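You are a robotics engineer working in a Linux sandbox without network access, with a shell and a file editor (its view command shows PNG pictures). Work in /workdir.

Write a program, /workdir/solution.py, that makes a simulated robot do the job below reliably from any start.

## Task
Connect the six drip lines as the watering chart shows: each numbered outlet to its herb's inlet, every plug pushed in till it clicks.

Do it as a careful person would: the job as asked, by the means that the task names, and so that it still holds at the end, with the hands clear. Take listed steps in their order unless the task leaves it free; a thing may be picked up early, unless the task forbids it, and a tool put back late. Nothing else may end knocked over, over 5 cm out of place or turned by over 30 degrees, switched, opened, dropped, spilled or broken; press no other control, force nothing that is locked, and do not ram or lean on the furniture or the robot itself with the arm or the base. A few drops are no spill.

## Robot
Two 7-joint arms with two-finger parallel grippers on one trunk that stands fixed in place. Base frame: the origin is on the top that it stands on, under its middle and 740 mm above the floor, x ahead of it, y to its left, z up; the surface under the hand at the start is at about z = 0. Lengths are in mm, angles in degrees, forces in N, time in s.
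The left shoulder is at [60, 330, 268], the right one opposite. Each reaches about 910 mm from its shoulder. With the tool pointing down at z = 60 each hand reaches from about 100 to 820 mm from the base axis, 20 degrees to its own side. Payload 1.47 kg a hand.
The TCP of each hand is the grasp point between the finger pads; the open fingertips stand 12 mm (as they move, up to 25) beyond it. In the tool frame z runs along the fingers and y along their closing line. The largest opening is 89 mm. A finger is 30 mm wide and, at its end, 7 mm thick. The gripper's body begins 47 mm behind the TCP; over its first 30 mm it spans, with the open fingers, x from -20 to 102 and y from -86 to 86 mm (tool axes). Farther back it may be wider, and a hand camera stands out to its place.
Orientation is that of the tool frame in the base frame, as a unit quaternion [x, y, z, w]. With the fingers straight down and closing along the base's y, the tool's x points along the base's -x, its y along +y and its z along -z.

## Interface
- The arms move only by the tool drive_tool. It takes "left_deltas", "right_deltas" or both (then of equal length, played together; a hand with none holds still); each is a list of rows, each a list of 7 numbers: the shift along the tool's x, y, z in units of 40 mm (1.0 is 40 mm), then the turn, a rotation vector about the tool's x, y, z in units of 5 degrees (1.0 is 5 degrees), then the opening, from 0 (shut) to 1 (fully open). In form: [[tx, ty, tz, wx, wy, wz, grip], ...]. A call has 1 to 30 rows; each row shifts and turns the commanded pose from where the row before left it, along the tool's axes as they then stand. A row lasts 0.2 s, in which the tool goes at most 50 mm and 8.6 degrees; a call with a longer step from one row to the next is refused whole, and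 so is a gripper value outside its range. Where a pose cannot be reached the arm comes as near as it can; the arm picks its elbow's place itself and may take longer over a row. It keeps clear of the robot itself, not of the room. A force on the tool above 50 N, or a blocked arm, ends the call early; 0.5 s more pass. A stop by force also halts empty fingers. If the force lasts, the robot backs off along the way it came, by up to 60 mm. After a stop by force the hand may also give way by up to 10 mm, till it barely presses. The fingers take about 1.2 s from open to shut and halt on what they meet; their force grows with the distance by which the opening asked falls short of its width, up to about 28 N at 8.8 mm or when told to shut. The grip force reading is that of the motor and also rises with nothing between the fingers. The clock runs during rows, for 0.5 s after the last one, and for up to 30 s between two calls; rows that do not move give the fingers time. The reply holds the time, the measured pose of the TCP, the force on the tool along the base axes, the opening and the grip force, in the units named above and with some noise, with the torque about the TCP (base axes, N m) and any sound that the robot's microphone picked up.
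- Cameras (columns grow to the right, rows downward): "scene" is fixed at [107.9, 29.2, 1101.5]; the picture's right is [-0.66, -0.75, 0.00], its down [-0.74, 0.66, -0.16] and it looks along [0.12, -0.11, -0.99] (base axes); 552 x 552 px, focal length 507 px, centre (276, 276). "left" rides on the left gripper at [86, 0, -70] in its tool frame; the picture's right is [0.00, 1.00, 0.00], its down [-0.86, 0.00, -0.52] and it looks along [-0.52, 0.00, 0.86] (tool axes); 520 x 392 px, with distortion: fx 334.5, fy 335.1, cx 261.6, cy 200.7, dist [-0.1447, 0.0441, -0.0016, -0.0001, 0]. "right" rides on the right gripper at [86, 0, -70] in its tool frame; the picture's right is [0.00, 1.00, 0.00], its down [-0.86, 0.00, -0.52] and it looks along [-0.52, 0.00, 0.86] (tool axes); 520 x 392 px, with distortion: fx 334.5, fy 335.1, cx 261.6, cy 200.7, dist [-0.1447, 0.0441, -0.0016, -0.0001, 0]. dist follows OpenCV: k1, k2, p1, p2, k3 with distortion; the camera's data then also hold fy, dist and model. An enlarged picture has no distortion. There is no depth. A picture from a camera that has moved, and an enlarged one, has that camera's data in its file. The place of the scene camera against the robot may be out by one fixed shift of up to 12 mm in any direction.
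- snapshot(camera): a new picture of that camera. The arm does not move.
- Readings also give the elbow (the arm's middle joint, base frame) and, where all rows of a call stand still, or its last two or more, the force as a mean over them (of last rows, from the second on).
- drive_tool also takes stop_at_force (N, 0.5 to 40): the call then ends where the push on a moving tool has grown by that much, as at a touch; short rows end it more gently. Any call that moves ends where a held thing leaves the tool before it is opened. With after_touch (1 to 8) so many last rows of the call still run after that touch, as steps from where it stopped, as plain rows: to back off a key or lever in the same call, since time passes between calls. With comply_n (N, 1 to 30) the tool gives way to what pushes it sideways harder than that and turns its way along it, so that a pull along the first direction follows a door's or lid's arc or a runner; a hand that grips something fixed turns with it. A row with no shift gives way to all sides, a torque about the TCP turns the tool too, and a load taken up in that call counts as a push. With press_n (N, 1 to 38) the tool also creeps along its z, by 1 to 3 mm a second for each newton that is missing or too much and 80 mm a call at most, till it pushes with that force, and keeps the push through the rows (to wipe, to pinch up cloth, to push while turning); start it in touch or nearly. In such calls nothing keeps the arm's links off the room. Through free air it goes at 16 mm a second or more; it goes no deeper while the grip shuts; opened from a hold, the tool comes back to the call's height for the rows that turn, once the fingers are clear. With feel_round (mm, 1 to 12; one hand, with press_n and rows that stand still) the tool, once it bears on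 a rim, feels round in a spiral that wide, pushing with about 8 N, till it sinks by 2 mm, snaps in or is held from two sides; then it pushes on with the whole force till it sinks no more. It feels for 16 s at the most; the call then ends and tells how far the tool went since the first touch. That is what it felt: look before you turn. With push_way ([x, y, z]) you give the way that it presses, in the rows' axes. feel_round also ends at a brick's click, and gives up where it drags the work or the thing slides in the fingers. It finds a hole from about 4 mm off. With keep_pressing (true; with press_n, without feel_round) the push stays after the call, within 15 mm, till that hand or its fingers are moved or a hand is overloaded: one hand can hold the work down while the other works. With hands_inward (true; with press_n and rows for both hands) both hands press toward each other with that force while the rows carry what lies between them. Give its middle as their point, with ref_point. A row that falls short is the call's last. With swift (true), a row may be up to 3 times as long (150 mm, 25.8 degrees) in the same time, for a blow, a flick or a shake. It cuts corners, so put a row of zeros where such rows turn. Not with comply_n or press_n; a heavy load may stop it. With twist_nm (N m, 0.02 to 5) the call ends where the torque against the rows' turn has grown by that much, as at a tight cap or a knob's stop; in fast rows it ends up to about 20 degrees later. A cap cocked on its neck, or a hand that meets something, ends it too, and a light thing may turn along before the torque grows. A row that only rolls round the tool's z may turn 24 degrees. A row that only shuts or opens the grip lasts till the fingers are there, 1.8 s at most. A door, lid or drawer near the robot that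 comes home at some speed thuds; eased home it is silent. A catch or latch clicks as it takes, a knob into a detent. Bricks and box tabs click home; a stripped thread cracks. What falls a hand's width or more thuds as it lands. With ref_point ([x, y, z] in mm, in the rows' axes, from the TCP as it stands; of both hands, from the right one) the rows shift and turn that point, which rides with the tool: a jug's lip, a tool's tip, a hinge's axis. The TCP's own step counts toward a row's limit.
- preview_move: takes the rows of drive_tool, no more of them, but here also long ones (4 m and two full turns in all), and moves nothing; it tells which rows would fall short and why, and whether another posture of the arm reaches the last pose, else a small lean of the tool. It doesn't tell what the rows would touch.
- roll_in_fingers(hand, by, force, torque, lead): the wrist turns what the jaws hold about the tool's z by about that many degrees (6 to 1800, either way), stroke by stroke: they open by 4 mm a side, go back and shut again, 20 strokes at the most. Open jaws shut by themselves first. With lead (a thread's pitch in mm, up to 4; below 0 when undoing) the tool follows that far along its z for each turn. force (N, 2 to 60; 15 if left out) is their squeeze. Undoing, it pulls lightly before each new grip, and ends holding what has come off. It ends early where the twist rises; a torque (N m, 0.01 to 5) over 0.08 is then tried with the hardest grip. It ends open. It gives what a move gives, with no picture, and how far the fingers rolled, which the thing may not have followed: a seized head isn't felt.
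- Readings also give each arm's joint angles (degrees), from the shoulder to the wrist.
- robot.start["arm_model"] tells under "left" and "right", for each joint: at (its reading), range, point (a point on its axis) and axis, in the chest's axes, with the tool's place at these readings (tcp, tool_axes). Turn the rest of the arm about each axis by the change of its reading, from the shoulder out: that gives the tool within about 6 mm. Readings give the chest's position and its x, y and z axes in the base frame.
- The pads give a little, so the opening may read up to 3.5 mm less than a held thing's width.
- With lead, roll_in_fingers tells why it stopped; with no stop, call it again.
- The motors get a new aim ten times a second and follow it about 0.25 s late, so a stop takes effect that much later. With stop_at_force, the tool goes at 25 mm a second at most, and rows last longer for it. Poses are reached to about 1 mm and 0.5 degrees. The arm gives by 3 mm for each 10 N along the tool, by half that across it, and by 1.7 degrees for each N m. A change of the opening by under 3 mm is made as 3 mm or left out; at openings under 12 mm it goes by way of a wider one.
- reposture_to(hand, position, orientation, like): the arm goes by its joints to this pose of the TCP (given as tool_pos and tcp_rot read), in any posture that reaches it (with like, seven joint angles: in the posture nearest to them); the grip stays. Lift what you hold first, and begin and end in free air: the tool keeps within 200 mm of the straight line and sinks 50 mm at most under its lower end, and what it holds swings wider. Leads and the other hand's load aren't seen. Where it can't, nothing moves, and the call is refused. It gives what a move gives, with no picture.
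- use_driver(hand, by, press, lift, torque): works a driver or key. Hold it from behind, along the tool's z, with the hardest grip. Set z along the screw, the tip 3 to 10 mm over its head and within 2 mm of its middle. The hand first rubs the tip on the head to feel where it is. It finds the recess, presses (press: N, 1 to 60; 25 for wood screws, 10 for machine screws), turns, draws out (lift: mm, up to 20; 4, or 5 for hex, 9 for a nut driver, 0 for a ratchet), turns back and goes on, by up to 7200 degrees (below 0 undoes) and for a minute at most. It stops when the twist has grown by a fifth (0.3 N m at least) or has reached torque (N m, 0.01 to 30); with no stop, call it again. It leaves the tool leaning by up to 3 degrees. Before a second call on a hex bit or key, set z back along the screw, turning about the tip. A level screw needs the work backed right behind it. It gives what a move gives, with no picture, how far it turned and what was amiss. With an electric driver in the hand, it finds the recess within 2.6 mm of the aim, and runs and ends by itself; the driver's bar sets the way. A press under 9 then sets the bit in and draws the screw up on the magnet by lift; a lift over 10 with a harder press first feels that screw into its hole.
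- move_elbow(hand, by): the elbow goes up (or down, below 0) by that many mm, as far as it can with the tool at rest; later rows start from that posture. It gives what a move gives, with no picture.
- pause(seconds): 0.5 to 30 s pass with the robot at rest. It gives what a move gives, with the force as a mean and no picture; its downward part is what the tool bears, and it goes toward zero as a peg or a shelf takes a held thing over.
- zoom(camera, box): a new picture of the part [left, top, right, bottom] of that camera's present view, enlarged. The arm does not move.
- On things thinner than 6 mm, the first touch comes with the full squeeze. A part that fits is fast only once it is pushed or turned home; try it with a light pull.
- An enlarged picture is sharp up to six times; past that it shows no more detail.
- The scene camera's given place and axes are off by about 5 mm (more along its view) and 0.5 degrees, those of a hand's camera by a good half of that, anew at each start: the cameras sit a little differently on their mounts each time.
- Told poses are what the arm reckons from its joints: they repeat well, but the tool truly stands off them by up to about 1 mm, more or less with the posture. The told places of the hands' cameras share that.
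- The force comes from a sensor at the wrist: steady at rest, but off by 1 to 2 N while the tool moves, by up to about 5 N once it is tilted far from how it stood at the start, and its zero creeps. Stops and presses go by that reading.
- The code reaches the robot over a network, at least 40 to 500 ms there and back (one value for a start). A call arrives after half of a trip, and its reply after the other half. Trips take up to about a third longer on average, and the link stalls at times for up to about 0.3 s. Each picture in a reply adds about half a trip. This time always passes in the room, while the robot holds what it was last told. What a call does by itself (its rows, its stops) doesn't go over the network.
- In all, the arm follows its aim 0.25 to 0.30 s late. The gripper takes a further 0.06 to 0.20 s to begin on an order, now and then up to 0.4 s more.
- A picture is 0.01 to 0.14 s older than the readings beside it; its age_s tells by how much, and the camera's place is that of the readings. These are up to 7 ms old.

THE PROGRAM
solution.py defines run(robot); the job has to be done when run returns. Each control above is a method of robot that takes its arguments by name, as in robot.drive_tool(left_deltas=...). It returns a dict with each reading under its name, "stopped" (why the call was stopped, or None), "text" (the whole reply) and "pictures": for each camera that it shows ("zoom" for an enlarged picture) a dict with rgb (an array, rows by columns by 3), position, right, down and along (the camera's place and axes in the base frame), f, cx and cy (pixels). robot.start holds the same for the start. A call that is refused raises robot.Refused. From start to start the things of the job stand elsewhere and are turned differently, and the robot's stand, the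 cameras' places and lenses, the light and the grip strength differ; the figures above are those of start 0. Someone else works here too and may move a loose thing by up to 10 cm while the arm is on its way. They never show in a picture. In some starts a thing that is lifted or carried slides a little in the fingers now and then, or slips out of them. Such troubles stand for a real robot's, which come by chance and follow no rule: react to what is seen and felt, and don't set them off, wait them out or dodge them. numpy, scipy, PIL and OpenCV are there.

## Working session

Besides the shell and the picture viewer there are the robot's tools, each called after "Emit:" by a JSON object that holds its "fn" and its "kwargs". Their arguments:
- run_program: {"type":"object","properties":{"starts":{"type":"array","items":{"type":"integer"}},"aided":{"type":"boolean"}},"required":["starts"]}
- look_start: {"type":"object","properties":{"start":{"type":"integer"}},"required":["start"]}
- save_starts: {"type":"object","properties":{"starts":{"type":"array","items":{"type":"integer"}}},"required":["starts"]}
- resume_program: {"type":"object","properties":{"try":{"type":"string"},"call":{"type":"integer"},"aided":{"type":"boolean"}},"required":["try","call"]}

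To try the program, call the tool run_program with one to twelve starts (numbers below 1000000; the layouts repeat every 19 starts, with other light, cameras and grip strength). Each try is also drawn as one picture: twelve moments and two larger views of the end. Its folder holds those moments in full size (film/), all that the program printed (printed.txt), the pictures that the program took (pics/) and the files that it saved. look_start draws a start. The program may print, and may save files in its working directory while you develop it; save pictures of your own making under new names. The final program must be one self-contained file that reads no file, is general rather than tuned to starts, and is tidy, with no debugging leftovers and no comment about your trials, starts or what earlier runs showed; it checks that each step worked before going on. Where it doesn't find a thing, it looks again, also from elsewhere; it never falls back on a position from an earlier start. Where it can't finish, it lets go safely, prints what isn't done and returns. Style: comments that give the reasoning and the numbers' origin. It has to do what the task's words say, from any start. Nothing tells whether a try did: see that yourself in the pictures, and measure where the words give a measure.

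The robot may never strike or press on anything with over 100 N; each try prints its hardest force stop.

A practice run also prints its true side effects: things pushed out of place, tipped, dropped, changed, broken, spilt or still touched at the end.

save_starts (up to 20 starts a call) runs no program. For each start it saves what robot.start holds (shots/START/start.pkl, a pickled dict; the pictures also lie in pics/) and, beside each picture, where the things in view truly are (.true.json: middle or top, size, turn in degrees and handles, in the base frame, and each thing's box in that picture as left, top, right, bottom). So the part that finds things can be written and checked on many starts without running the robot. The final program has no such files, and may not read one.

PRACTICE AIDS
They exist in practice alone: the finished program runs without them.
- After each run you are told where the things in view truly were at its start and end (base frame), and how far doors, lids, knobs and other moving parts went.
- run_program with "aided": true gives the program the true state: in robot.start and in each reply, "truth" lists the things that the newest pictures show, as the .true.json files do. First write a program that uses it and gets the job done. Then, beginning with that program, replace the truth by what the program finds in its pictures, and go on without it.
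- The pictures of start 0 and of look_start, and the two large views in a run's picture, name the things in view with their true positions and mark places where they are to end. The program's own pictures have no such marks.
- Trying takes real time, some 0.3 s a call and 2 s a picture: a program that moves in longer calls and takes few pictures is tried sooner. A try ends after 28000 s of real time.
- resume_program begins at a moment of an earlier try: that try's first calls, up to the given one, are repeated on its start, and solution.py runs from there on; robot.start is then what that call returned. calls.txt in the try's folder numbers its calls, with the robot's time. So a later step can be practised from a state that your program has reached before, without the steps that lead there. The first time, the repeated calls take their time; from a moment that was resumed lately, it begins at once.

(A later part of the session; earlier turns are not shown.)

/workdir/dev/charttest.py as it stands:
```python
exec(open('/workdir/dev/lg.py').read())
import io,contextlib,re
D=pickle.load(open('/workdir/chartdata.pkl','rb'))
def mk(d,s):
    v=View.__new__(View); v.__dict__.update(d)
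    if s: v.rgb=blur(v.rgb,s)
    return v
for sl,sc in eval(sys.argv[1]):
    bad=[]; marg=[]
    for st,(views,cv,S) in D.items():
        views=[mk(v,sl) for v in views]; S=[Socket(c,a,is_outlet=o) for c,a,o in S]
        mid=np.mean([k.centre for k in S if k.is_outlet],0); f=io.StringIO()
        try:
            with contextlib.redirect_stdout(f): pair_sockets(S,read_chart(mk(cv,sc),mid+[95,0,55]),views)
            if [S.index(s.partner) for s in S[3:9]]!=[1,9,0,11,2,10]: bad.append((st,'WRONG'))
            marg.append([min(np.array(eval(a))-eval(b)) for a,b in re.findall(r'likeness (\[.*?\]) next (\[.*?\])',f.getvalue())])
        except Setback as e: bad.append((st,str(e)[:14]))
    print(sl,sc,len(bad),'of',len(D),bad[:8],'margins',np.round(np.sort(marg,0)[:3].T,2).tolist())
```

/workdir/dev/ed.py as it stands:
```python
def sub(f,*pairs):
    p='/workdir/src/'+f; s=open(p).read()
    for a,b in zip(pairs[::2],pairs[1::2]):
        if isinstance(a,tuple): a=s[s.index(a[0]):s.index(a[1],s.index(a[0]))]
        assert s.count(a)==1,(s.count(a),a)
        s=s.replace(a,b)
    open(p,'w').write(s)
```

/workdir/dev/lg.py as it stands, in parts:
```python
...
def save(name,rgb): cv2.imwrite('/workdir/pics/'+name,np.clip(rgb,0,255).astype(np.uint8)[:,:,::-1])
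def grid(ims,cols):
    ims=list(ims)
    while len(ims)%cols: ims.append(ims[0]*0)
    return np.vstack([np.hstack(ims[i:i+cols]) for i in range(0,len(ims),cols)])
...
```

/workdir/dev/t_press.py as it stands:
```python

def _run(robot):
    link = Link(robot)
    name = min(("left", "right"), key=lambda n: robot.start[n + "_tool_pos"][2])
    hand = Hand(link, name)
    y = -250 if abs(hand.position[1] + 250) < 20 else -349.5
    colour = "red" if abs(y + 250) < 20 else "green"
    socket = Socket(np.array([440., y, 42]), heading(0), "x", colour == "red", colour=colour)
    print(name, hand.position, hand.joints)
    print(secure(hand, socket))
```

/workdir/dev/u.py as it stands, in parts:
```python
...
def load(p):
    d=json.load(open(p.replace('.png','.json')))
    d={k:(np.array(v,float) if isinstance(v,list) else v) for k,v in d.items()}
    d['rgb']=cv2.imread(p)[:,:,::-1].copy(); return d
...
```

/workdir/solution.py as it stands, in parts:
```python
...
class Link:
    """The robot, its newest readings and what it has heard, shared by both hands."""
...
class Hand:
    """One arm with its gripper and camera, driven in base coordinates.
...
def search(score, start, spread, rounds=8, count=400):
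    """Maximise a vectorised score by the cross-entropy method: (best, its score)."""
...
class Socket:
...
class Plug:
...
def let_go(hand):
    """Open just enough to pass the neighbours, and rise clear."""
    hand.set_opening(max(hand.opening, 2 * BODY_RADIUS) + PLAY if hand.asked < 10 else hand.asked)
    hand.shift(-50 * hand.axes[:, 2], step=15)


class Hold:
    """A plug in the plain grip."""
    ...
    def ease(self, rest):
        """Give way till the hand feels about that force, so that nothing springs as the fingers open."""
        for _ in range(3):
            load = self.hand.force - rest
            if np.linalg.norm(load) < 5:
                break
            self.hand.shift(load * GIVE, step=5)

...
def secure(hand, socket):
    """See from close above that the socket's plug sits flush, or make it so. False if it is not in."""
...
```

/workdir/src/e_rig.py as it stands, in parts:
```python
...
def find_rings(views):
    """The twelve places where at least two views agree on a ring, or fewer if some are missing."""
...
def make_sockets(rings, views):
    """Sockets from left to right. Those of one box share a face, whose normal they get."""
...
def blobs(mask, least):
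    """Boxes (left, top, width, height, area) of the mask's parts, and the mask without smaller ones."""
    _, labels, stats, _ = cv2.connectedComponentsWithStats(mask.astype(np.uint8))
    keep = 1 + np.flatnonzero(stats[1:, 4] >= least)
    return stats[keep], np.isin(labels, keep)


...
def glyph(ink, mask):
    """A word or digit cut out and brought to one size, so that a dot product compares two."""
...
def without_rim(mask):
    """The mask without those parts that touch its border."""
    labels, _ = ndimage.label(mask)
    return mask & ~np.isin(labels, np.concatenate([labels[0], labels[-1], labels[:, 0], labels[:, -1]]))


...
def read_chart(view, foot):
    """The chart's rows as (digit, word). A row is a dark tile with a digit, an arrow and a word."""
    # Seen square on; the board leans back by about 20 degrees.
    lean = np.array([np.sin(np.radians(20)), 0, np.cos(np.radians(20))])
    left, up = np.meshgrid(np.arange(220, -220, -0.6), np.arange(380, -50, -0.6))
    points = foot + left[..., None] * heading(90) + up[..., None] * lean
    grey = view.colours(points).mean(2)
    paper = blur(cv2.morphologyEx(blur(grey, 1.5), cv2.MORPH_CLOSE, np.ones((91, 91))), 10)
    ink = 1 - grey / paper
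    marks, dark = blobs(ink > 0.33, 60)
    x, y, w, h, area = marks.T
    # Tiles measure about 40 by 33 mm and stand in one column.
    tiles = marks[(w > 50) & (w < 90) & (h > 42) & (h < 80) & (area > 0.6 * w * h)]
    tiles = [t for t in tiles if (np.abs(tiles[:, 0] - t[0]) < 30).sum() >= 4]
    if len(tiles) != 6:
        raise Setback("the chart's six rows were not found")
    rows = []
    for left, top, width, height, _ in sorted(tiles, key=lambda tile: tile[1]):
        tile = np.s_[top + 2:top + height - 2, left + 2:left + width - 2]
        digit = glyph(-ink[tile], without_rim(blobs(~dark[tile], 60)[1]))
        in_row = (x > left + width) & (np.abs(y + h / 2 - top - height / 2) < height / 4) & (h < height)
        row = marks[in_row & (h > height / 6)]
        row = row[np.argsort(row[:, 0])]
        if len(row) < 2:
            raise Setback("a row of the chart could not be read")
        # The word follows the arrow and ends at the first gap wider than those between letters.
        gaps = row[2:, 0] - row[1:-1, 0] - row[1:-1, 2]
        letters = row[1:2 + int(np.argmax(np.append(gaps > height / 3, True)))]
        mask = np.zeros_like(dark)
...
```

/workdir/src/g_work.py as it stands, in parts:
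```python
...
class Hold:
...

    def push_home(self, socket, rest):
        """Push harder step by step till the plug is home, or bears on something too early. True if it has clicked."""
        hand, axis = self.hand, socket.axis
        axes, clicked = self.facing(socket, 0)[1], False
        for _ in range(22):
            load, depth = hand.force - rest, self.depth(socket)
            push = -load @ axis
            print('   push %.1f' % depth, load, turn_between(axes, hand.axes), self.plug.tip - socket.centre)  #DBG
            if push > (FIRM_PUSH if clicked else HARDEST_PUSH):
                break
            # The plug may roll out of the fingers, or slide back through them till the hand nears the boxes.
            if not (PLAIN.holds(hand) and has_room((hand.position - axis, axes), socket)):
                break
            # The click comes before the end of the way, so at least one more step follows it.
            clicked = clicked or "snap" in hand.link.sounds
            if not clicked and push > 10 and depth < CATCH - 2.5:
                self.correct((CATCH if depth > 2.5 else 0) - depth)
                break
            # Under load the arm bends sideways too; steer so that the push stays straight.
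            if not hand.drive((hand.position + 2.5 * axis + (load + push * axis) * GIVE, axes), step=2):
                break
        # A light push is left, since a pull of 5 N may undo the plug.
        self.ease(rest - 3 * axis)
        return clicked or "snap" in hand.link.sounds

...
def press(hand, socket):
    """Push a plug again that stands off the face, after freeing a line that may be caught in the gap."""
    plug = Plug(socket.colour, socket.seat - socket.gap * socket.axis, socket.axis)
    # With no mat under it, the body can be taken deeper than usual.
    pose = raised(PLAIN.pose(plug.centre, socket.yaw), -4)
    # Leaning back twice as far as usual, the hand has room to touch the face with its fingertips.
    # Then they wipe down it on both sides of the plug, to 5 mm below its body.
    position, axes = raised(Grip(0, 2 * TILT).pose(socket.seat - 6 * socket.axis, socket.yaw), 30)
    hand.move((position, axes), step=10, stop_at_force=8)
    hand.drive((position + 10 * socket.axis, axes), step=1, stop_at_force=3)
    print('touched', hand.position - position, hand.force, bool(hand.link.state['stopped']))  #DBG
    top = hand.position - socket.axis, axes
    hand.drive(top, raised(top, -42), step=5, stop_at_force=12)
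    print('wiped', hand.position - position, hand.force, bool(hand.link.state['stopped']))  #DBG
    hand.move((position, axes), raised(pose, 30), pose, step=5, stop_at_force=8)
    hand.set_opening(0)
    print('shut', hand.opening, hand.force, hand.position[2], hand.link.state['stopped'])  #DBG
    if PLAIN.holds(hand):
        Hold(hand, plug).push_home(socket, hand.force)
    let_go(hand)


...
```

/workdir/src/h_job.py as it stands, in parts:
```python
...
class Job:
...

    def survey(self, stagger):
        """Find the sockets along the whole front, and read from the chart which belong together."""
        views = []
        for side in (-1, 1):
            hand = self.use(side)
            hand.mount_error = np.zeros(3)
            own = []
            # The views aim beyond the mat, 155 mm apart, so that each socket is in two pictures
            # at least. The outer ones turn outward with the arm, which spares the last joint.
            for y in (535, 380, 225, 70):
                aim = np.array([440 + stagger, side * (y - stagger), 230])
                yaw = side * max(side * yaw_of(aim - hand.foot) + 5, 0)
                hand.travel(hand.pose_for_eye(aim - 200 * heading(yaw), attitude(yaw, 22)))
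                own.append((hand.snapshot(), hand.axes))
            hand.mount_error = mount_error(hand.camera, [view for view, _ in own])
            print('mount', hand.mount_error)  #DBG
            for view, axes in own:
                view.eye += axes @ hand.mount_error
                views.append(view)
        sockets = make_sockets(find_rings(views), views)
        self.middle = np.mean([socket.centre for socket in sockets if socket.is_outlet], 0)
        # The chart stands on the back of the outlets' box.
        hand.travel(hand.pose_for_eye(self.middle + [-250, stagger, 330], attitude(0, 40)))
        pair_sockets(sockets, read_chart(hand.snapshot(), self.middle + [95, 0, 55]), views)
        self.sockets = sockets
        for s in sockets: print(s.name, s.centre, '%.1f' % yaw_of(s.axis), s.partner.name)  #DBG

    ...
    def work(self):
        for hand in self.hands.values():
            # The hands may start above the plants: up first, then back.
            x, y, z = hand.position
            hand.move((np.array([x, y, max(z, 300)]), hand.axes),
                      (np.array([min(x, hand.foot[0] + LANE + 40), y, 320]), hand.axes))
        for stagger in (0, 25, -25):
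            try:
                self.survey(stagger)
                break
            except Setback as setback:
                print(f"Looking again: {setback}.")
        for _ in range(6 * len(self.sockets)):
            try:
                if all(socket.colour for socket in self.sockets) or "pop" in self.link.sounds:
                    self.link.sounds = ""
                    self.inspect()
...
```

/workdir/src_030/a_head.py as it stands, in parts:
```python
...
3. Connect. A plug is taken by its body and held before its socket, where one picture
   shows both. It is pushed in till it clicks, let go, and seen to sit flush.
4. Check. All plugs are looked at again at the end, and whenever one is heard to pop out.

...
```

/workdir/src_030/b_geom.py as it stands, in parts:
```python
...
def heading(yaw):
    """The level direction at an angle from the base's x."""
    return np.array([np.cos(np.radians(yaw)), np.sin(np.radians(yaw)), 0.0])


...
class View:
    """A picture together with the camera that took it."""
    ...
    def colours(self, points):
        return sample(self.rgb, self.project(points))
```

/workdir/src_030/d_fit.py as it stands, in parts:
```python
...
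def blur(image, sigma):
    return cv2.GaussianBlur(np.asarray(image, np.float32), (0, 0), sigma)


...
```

```bash
cd /workdir && python3 - <<'EOF'
exec(open('/workdir/dev/ed.py').read())
sub('e_rig.py','''        digit = glyph(-ink[tile], without_rim(blobs(~dark[tile], 60)[1]))
''','''        # Blur may open the tile above and below its digit, but not to the digit's sides.
        flanked = (dark[tile].cumsum(1) > 5) & (dark[tile][:, ::-1].cumsum(1) > 5)[:, ::-1]
        digit = glyph(-ink[tile], blobs(flanked & ~dark[tile], 60)[1])
''')
EOF
python3 dev/charttest.py '[(0,0),(0,0.5),(0,1.0),(0,1.3)]'; sed -i 's/blobs(ink > 0.33, 60)/blobs(ink > 0.28, 60)/' src/e_rig.py;  python3 dev/charttest.py '[(0,0),(0,0.5),(0,1.0),(0,1.3)]'
python3 - <<'EOF'
exec(open('/workdir/dev/lg.py').read())
D=pickle.load(open('/workdir/chartdata.pkl','rb')); ims=[]
for st in ('116','101','6'):
    views,cv,S=D[st]; v=View.__new__(View); v.__dict__.update(cv)
    mid=np.mean([c for c,a,o in S if o],0); foot=mid+[95,0,55]
    lean = np.array([np.sin(np.radians(20)), 0, np.cos(np.radians(20))])
    left, up = np.meshgrid(np.arange(220, -220, -1), np.arange(380, -50, -1))
    ims.append(v.colours(foot + left[..., None] * heading(90) + up[..., None] * lean))
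save('a.png',grid(ims,3))
EOF
```

```text
0 0 0 of 31 [] margins [[0.12, 0.13, 0.13], [0.39, 0.39, 0.41]]
0 0.5 0 of 31 [] margins [[0.12, 0.12, 0.13], [0.36, 0.38, 0.4]]
0 1.0 3 of 31 [('116', "the chart's si"), ('115', "the chart's si"), ('107', "the chart's si")] margins [[0.1, 0.11, 0.11], [0.35, 0.36, 0.36]]
0 1.3 18 of 31 [('126', "the chart's si"), ('116', "the chart's si"), ('115', "the chart's si"), ('114', "the chart's si"), ('113', "the chart's si"), ('112', "the chart's si"), ('111', "the chart's si"), ('107', "the chart's si")] margins [[0.09, 0.1, 0.11], [0.32, 0.35, 0.35]]
0 0 0 of 31 [] margins [[0.09, 0.13, 0.14], [0.37, 0.42, 0.42]]
0 0.5 0 of 31 [] margins [[0.1, 0.13, 0.14], [0.38, 0.41, 0.42]]
0 1.0 0 of 31 [] margins [[0.13, 0.14, 0.14], [0.34, 0.37, 0.37]]
0 1.3 4 of 31 [('116', "the chart's si"), ('115', "the chart's si"), ('112', "the chart's si"), ('107', "the chart's si")] margins [[0.07, 0.12, 0.12], [0.32, 0.33, 0.36]]
```

View /workdir/pics/a.png

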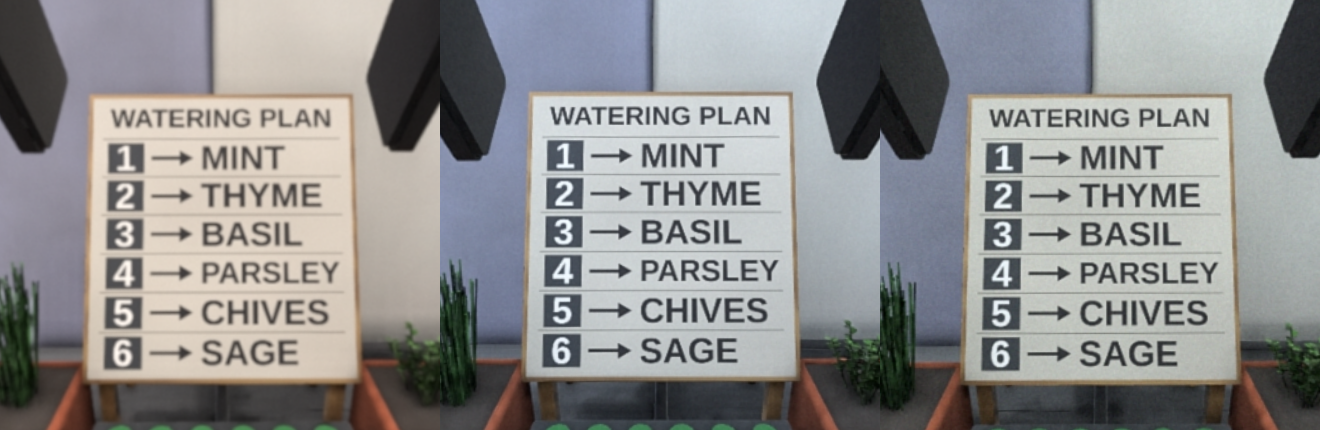

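```bash
cd /workdir && sed -i 's/blobs(ink > 0.28, 60)/blobs(ink > 0.3, 60)/' src/e_rig.py && python3 - <<'EOF'
exec(open('/workdir/dev/ed.py').read())
sub('h_job.py','def survey(self, stagger):','def survey(self, stagger, first):','''        views = []
        for side in (-1, 1):''','''        views = []
        for side in (first, -first):''',
'''        for stagger in (0, 25, -25):
            try:
                self.survey(stagger)''','''        # Each new try looks from other places, and at the chart with the other hand's camera.
        for stagger, first in ((0, -1), (25, 1), (-25, -1), (40, 1)):
            try:
                self.survey(stagger, first)''')
EOF
python3 dev/charttest.py '[(0,0),(0,0.8)]'
cat > dev/ringtest.py <<'EOF'
exec(open('/workdir/dev/lg.py').read())
D=pickle.load(open('/workdir/chartdata.pkl','rb'))
def mk(d,s):
    v=View.__new__(View); v.__dict__.update(d)
    if s: v.rgb=blur(v.rgb,s)
    return v
for st in ('116','115','112','107','14','126'):
    views,cv,S=D[st]; views=[mk(v,0.7) for v in views]
    try:
        s=make_sockets(find_rings(views),views); print(st,np.abs(np.array([k.centre for k in s])-[c for c,a,o in S]).max(0))
    except Setback as e: print(st,e)
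EOF
python3 dev/ringtest.py; grep -h "ring strengths" runs/0[23]*/printed.txt | awk -F, '{print $12,$13}' | sort -n | uniq -c | head -8
```

```text
0 0 0 of 31 [] margins [[0.09, 0.13, 0.14], [0.37, 0.39, 0.42]]
0 0.8 0 of 31 [] margins [[0.14, 0.15, 0.15], [0.32, 0.37, 0.38]]
ring strengths [0.32, 0.3, 0.3, 0.29, 0.29, 0.28, 0.17, 0.15, 0.13, 0.11, 0.09, 0.09, 0.02]
116 [1.7 0.  1.7]
ring strengths [0.35, 0.33, 0.33, 0.3, 0.29, 0.29, 0.18, 0.15, 0.14, 0.1, 0.09, 0.09, 0.04]
115 [0.3 0.1 0.3]
ring strengths [0.37, 0.36, 0.36, 0.32, 0.32, 0.32, 0.18, 0.15, 0.15, 0.12, 0.12, 0.1, 0.04]
112 [0.1 0.1 0.1]
ring strengths [0.36, 0.36, 0.34, 0.33, 0.33, 0.32, 0.18, 0.15, 0.15, 0.12, 0.11, 0.11, 0.04]
107 [0.2 0.1 0.1]
ring strengths [0.39, 0.37, 0.34, 0.32, 0.32, 0.31, 0.2, 0.15, 0.15, 0.14, 0.12, 0.11, 0.04]
14 [0.7 0.2 1.5]
ring strengths [0.36, 0.34, 0.33, 0.31, 0.31, 0.3, 0.18, 0.15, 0.14, 0.11, 0.11, 0.11, 0.04]
126 [0.2 0.1 0.2]
      1  0.08  0.03]
      1  0.1  0.02]
      1  0.1  0.05]
      2  0.11  0.02]
      3  0.11  0.03]
      1  0.11  0.04]
      1  0.11  0.05]
      2  0.12  0.02]
```

```bash
cd /workdir && grep -E "mount|^\[[0-9]+\] outlet 6" runs/030_start103/printed.txt; python3 - <<'EOF'
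import re
T=open('/workdir/runs/030_start103/printed.txt').read()
m=[float(v) for v in re.findall(r'mount \[(.*)\]',T)[1].split()]; c=[float(v) for v in re.search(r'outlet 6 from the left \[(.*)\]',T)[1].split()]
open('/workdir/dev/t_press.py','w').write(f'''
def _run(robot):
    link = Link(robot)
    hand = Hand(link, "left"); hand.mount_error = np.array({m}); hand.asked = 0
    socket = Socket(np.array({c}) + [-2.7, -0.1, 1.7], heading(0), "x", True, colour="blue")
    Hold(hand, Plug("blue", socket.seat, socket.axis)).ease(-3 * socket.axis)
    let_go(hand)
    secure(hand, socket)
    print(socket)
''')
EOF
cat src/*.py dev/rec.py dev/t_press.py > solution.py
```

```text
[13] mount [ 3.  -0.8 -3.4]
[22] mount [-0.7 -1.1 -0.6]
[24] outlet 6 from the left [ 440.2 -149.4   41. ] 0.1 inlet 5 from the left
```

Emit:
{"fn": "resume_program", "kwargs": {"try": "030_start103", "call": 345, "aided": true}}

```text
start 103: the program ran to its end; ended at 804 s after 64 calls; force stops 0; side effects: none; picture: runs/031_start103/film.png
truly, at the start (base frame, mm): red drip line middle [213.0, -107.0, 5.0]; red plug middle [206.0, 200.0, 9.0], turned -104.0 degrees; red plug middle [219.0, -414.0, 9.0], turned -44.0 degrees; blue drip line middle [243.0, -25.0, 5.0]; blue plug middle [240.0, 282.0, 9.0], turned -136.0 degrees; blue plug middle [246.0, -333.0, 9.0], turned -100.0 degrees; yellow drip line middle [276.0, -93.0, 5.0]; yellow plug middle [278.0, 215.0, 9.0], turned -44.0 degrees; yellow plug middle [273.0, -400.0, 9.0], turned -112.0 degrees; green drip line middle [318.0, -14.0, 5.0]; green plug middle [319.0, 293.0, 9.0], turned -77.0 degrees; green plug middle [317.0, -321.0, 9.0], turned -78.0 degrees; orange drip line middle [332.0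, -85.0, 5.0]; orange plug middle [334.0, 222.0, 9.0], turned -41.0 degrees; orange plug middle [330.0, -392.0, 9.0], turned -110.0 degrees; white drip line middle [370.0, -25.0, 5.0]
truly, at the end (base frame, mm): red drip line middle [249.0, 12.0, 14.0]; red plug middle [199.0, 208.0, 9.0], turned 180.0 degrees; red plug middle [428.0, 30.0, 42.0], turned 98.0 degrees; blue drip line middle [290.0, -121.0, 21.0]; blue plug middle [428.0, -150.0, 41.0], turned 70.0 degrees; blue plug middle [244.0, -346.0, 10.0], turned 179.0 degrees; yellow drip line middle [286.0, 128.0, 11.0]; yellow plug middle [428.0, -42.0, 42.0], turned 27.0 degrees; green drip line middle [328.0, -78.0, 18.0]; green plug middle [428.0, -78.0, 42.0], turned -83.0 degrees; green plug middle [308.0, -320.0, 9.0], turned 177.0 degrees; orange drip line middle [335.0, -11.0, 18.0]; orange plug middle [349.0, 240.0, 10.0], turned 14.0 degrees; orange plug middle [428.0, -114.0, 42.0], turned 126.0 degrees; white drip line middle [373.0, -110.0, 12.0]; white plug middle [428.0, -6.0, 42.0], turned 7.0 degrees
```

```bash
cd /workdir && d=$(ls -d runs/031*); cut -c1-200 $d/printed.txt | head -50
```

```text
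[6] seated? x blue [-3.3  1.3 -2.9] clarity 3.72 gap 4.8 6.2 edge 2.9
[8] touched [ 4.7  0.2 -0.7] [-0.8  0.3 -0.1] True
[9] wiped [  3.6   0.2 -42.1] [-0.4  0.3 -0.1] False
[11] shut 15.9 [-0.4  0.4  0.1] 58.1 None
[11]    push 5.8 [0. 0. 0.] [-0.3  0.   0.4] [5.8 0.2 0. ]
[12]    push 5.9 [-3.9  2.   1.5] [-0.1  0.1 -0.1] [ 5.9  0.1 -0.1]
[13]    push 5.9 [-7.   2.3  2.1] [0.4 0.3 0.2] [ 5.9 -0.1 -0.1]
[14]    push 6.0 [-10.1   1.9   2.1] [-0.2  0.5  0.4] [ 6.  -0.1 -0.2]
[14] corrected 2.7
[18] seated? x blue [-3.2  0.9 -2.7] clarity 3.63 gap 4.9 6.3 edge 2.9
[20] touched [ 4.7 -0.9  0.4] [-1.2  0.7 -0.1] True
[21] wiped [  4.   -0.3 -41.7] [0.  0.1 0.2] False
[23] shut 15.9 [-0.3  0.2  0.4] 58.3 None
[23]    push 5.7 [0. 0. 0.] [-0.   0.  -0.2] [ 5.7  0.1 -0. ]
[24]    push 5.7 [-3.7  2.3  2. ] [-0.2  0.1 -0.2] [ 5.7  0.1 -0.1]
[25]    push 5.9 [-8.2  3.8  3.5] [-0.3  0.5  0.4] [ 5.9 -0.2 -0.1]
[26]    push 5.9 [-11.6   3.6   2.5] [0.5 0.3 0.2] [ 5.9 -0.3 -0.2]
[26] corrected 2.8
[30] seated? x blue [-3.4  0.9 -2.4] clarity 3.78 gap 4.7 6.2 edge 3.0
[32] touched [ 4.6  0.2 -0.3] [-0.8  0.1  0. ] True
[33] wiped [  4.3   0.4 -42.5] [0.1 0.3 0. ] False
[35] shut 15.9 [-0.4  0.9  0.3] 58.4 None
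[35]    push 5.8 [0. 0. 0.] [ 0.1 -0.  -0. ] [ 5.8 -0.5  0. ]
[36]    push 5.9 [-5.4  2.6  2. ] [-0.1  0.1  0. ] [ 5.9 -0.6  0. ]
[37]    push 5.9 [-7.8  2.9  1.1] [-0.3  0.1  0. ] [ 5.9 -0.6  0. ]
[38]    push 5.9 [-11.9   3.6   2.6] [0.1 0.1 0.2] [ 5.9 -0.6  0. ]
[38] corrected 2.8
[42] seated? x blue [-2.7  0.5 -3.2] clarity 3.61 gap 4.7 5.9 edge 2.9
[44] touched [4.7 0.  0.1] [-0.6  0.5 -0.4] True
[45] wiped [  4.2   0.4 -41.2] [0.1 0.3 0. ] False
[47] shut 15.9 [-0.4  1.1 -0.1] 58.6 None
[47]    push 6.1 [0. 0. 0.] [0.  0.  0.1] [6.1 0.2 0. ]
[48]    push 6.2 [-3.8  2.4  2. ] [-0.1  0.1  0. ] [ 6.2  0.2 -0.1]
[49]    push 6.2 [-8.1  3.6  3.2] [-0.2  0.3  0.1] [ 6.2 -0.  -0.1]
[50]    push 6.2 [-10.6   1.7   2.1] [0.2 0.3 0.2] [ 6.2 -0.  -0.1]
[51]    push 6.3 [-13.2   2.    2.6] [0.2 0.  0.1] [ 6.3 -0.  -0.1]
[52]    push 6.9 [-15.2   2.1   1.9] [-0.1  0.6  0.2] [ 6.9 -0.2 -0.1]
[53]    push 7.3 [-19.6   3.2   3.5] [-0.2  0.1 -0.1] [ 7.3 -0.3  0. ]
[54]    push 7.5 [-21.2   2.6   2.7] [0.  0.  0.1] [ 7.5 -0.4  0.2]
[55]    push 7.6 [-23.5   2.6   1.9] [0.  0.1 0.2] [ 7.6 -0.3  0.1]
[56]    push 8.8 [-25.8   3.    1.8] [0.  0.3 0.3] [ 8.8 -0.5 -0.1]
[57] heard snap
[57]    push 14.8 [-19.3  -1.8  -1.6] [ 0.3 -0.1 -0.1] [14.8  0.1  0.9]
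[58]    push 14.8 [-23.7   1.1   1.3] [-0.3  0.2 -0.3] [14.8 -0.1  0.8]
[64] seated? x blue [ 1.6  0.3 -1.3] clarity 3.40 gap -0.8 0.6 edge 2.8
[64] Socket(centre=array([ 437.5, -149.5,   42.7]), axis=array([1., 0., 0.]), name='x', is_outlet=True, partner=None, colour='blue', gap=np.float64(0.6000000000000001), pressed=4)
                                                                                                                                                                                                        
```

```bash
cd /workdir && python3 - <<'EOF'
exec(open('/workdir/dev/ed.py').read())
sub('g_work.py','def push_home(self, socket, rest):','def push_home(self, socket, rest, in_hole=False):',
'if not clicked and push > 10 and depth','if not (clicked or in_hole) and push > 10 and depth',
'push_home(socket, hand.force)','push_home(socket, hand.force, in_hole=True)')
sub('a_head.py','''It is pushed in till it clicks, let go, and seen to sit flush.
''','''It is pushed in till it clicks, let go, and seen to sit flush. If it
   does not, it is gripped anew and pushed again.
''')
EOF
sh dev/build.sh; python3 dev/clicks.py '030_*' | tail -15 | cut -c1-200
```

```text
undefined set() set()
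unused set()
long [] lines 1647
030_start100 25 21 21 22 19 20 19 22 19 24 20 21
030_start101 20 23 24 21 18 20 20 25 20 23 10x 23 23
030_start103 19 18 19 19 20 15x 18 21 23 24 23 21
030_start107 21 22 21 22 21 19 14x 23 19 21 20 19 18
030_start111 22 20 19 26 23 19 20 32 20 19 21 19
030_start112 13x 35x 24 19 19 20 18 19 20 21 19 19 19 19
030_start113 20 20 21 19 20 21 23 20 22 14x 22 21 20
030_start114 24 23 22 24 20 22 18 20 19 22 18 22
030_start115 21 19 21 22 22 22 22 21 20 21 18 22
030_start116 
030_start117 23 26 19 19 19 20 22 18 21 22 23 33
030_start126 11x 12x 19 22 20 19 20 19 22 18 26 22 27 22
```

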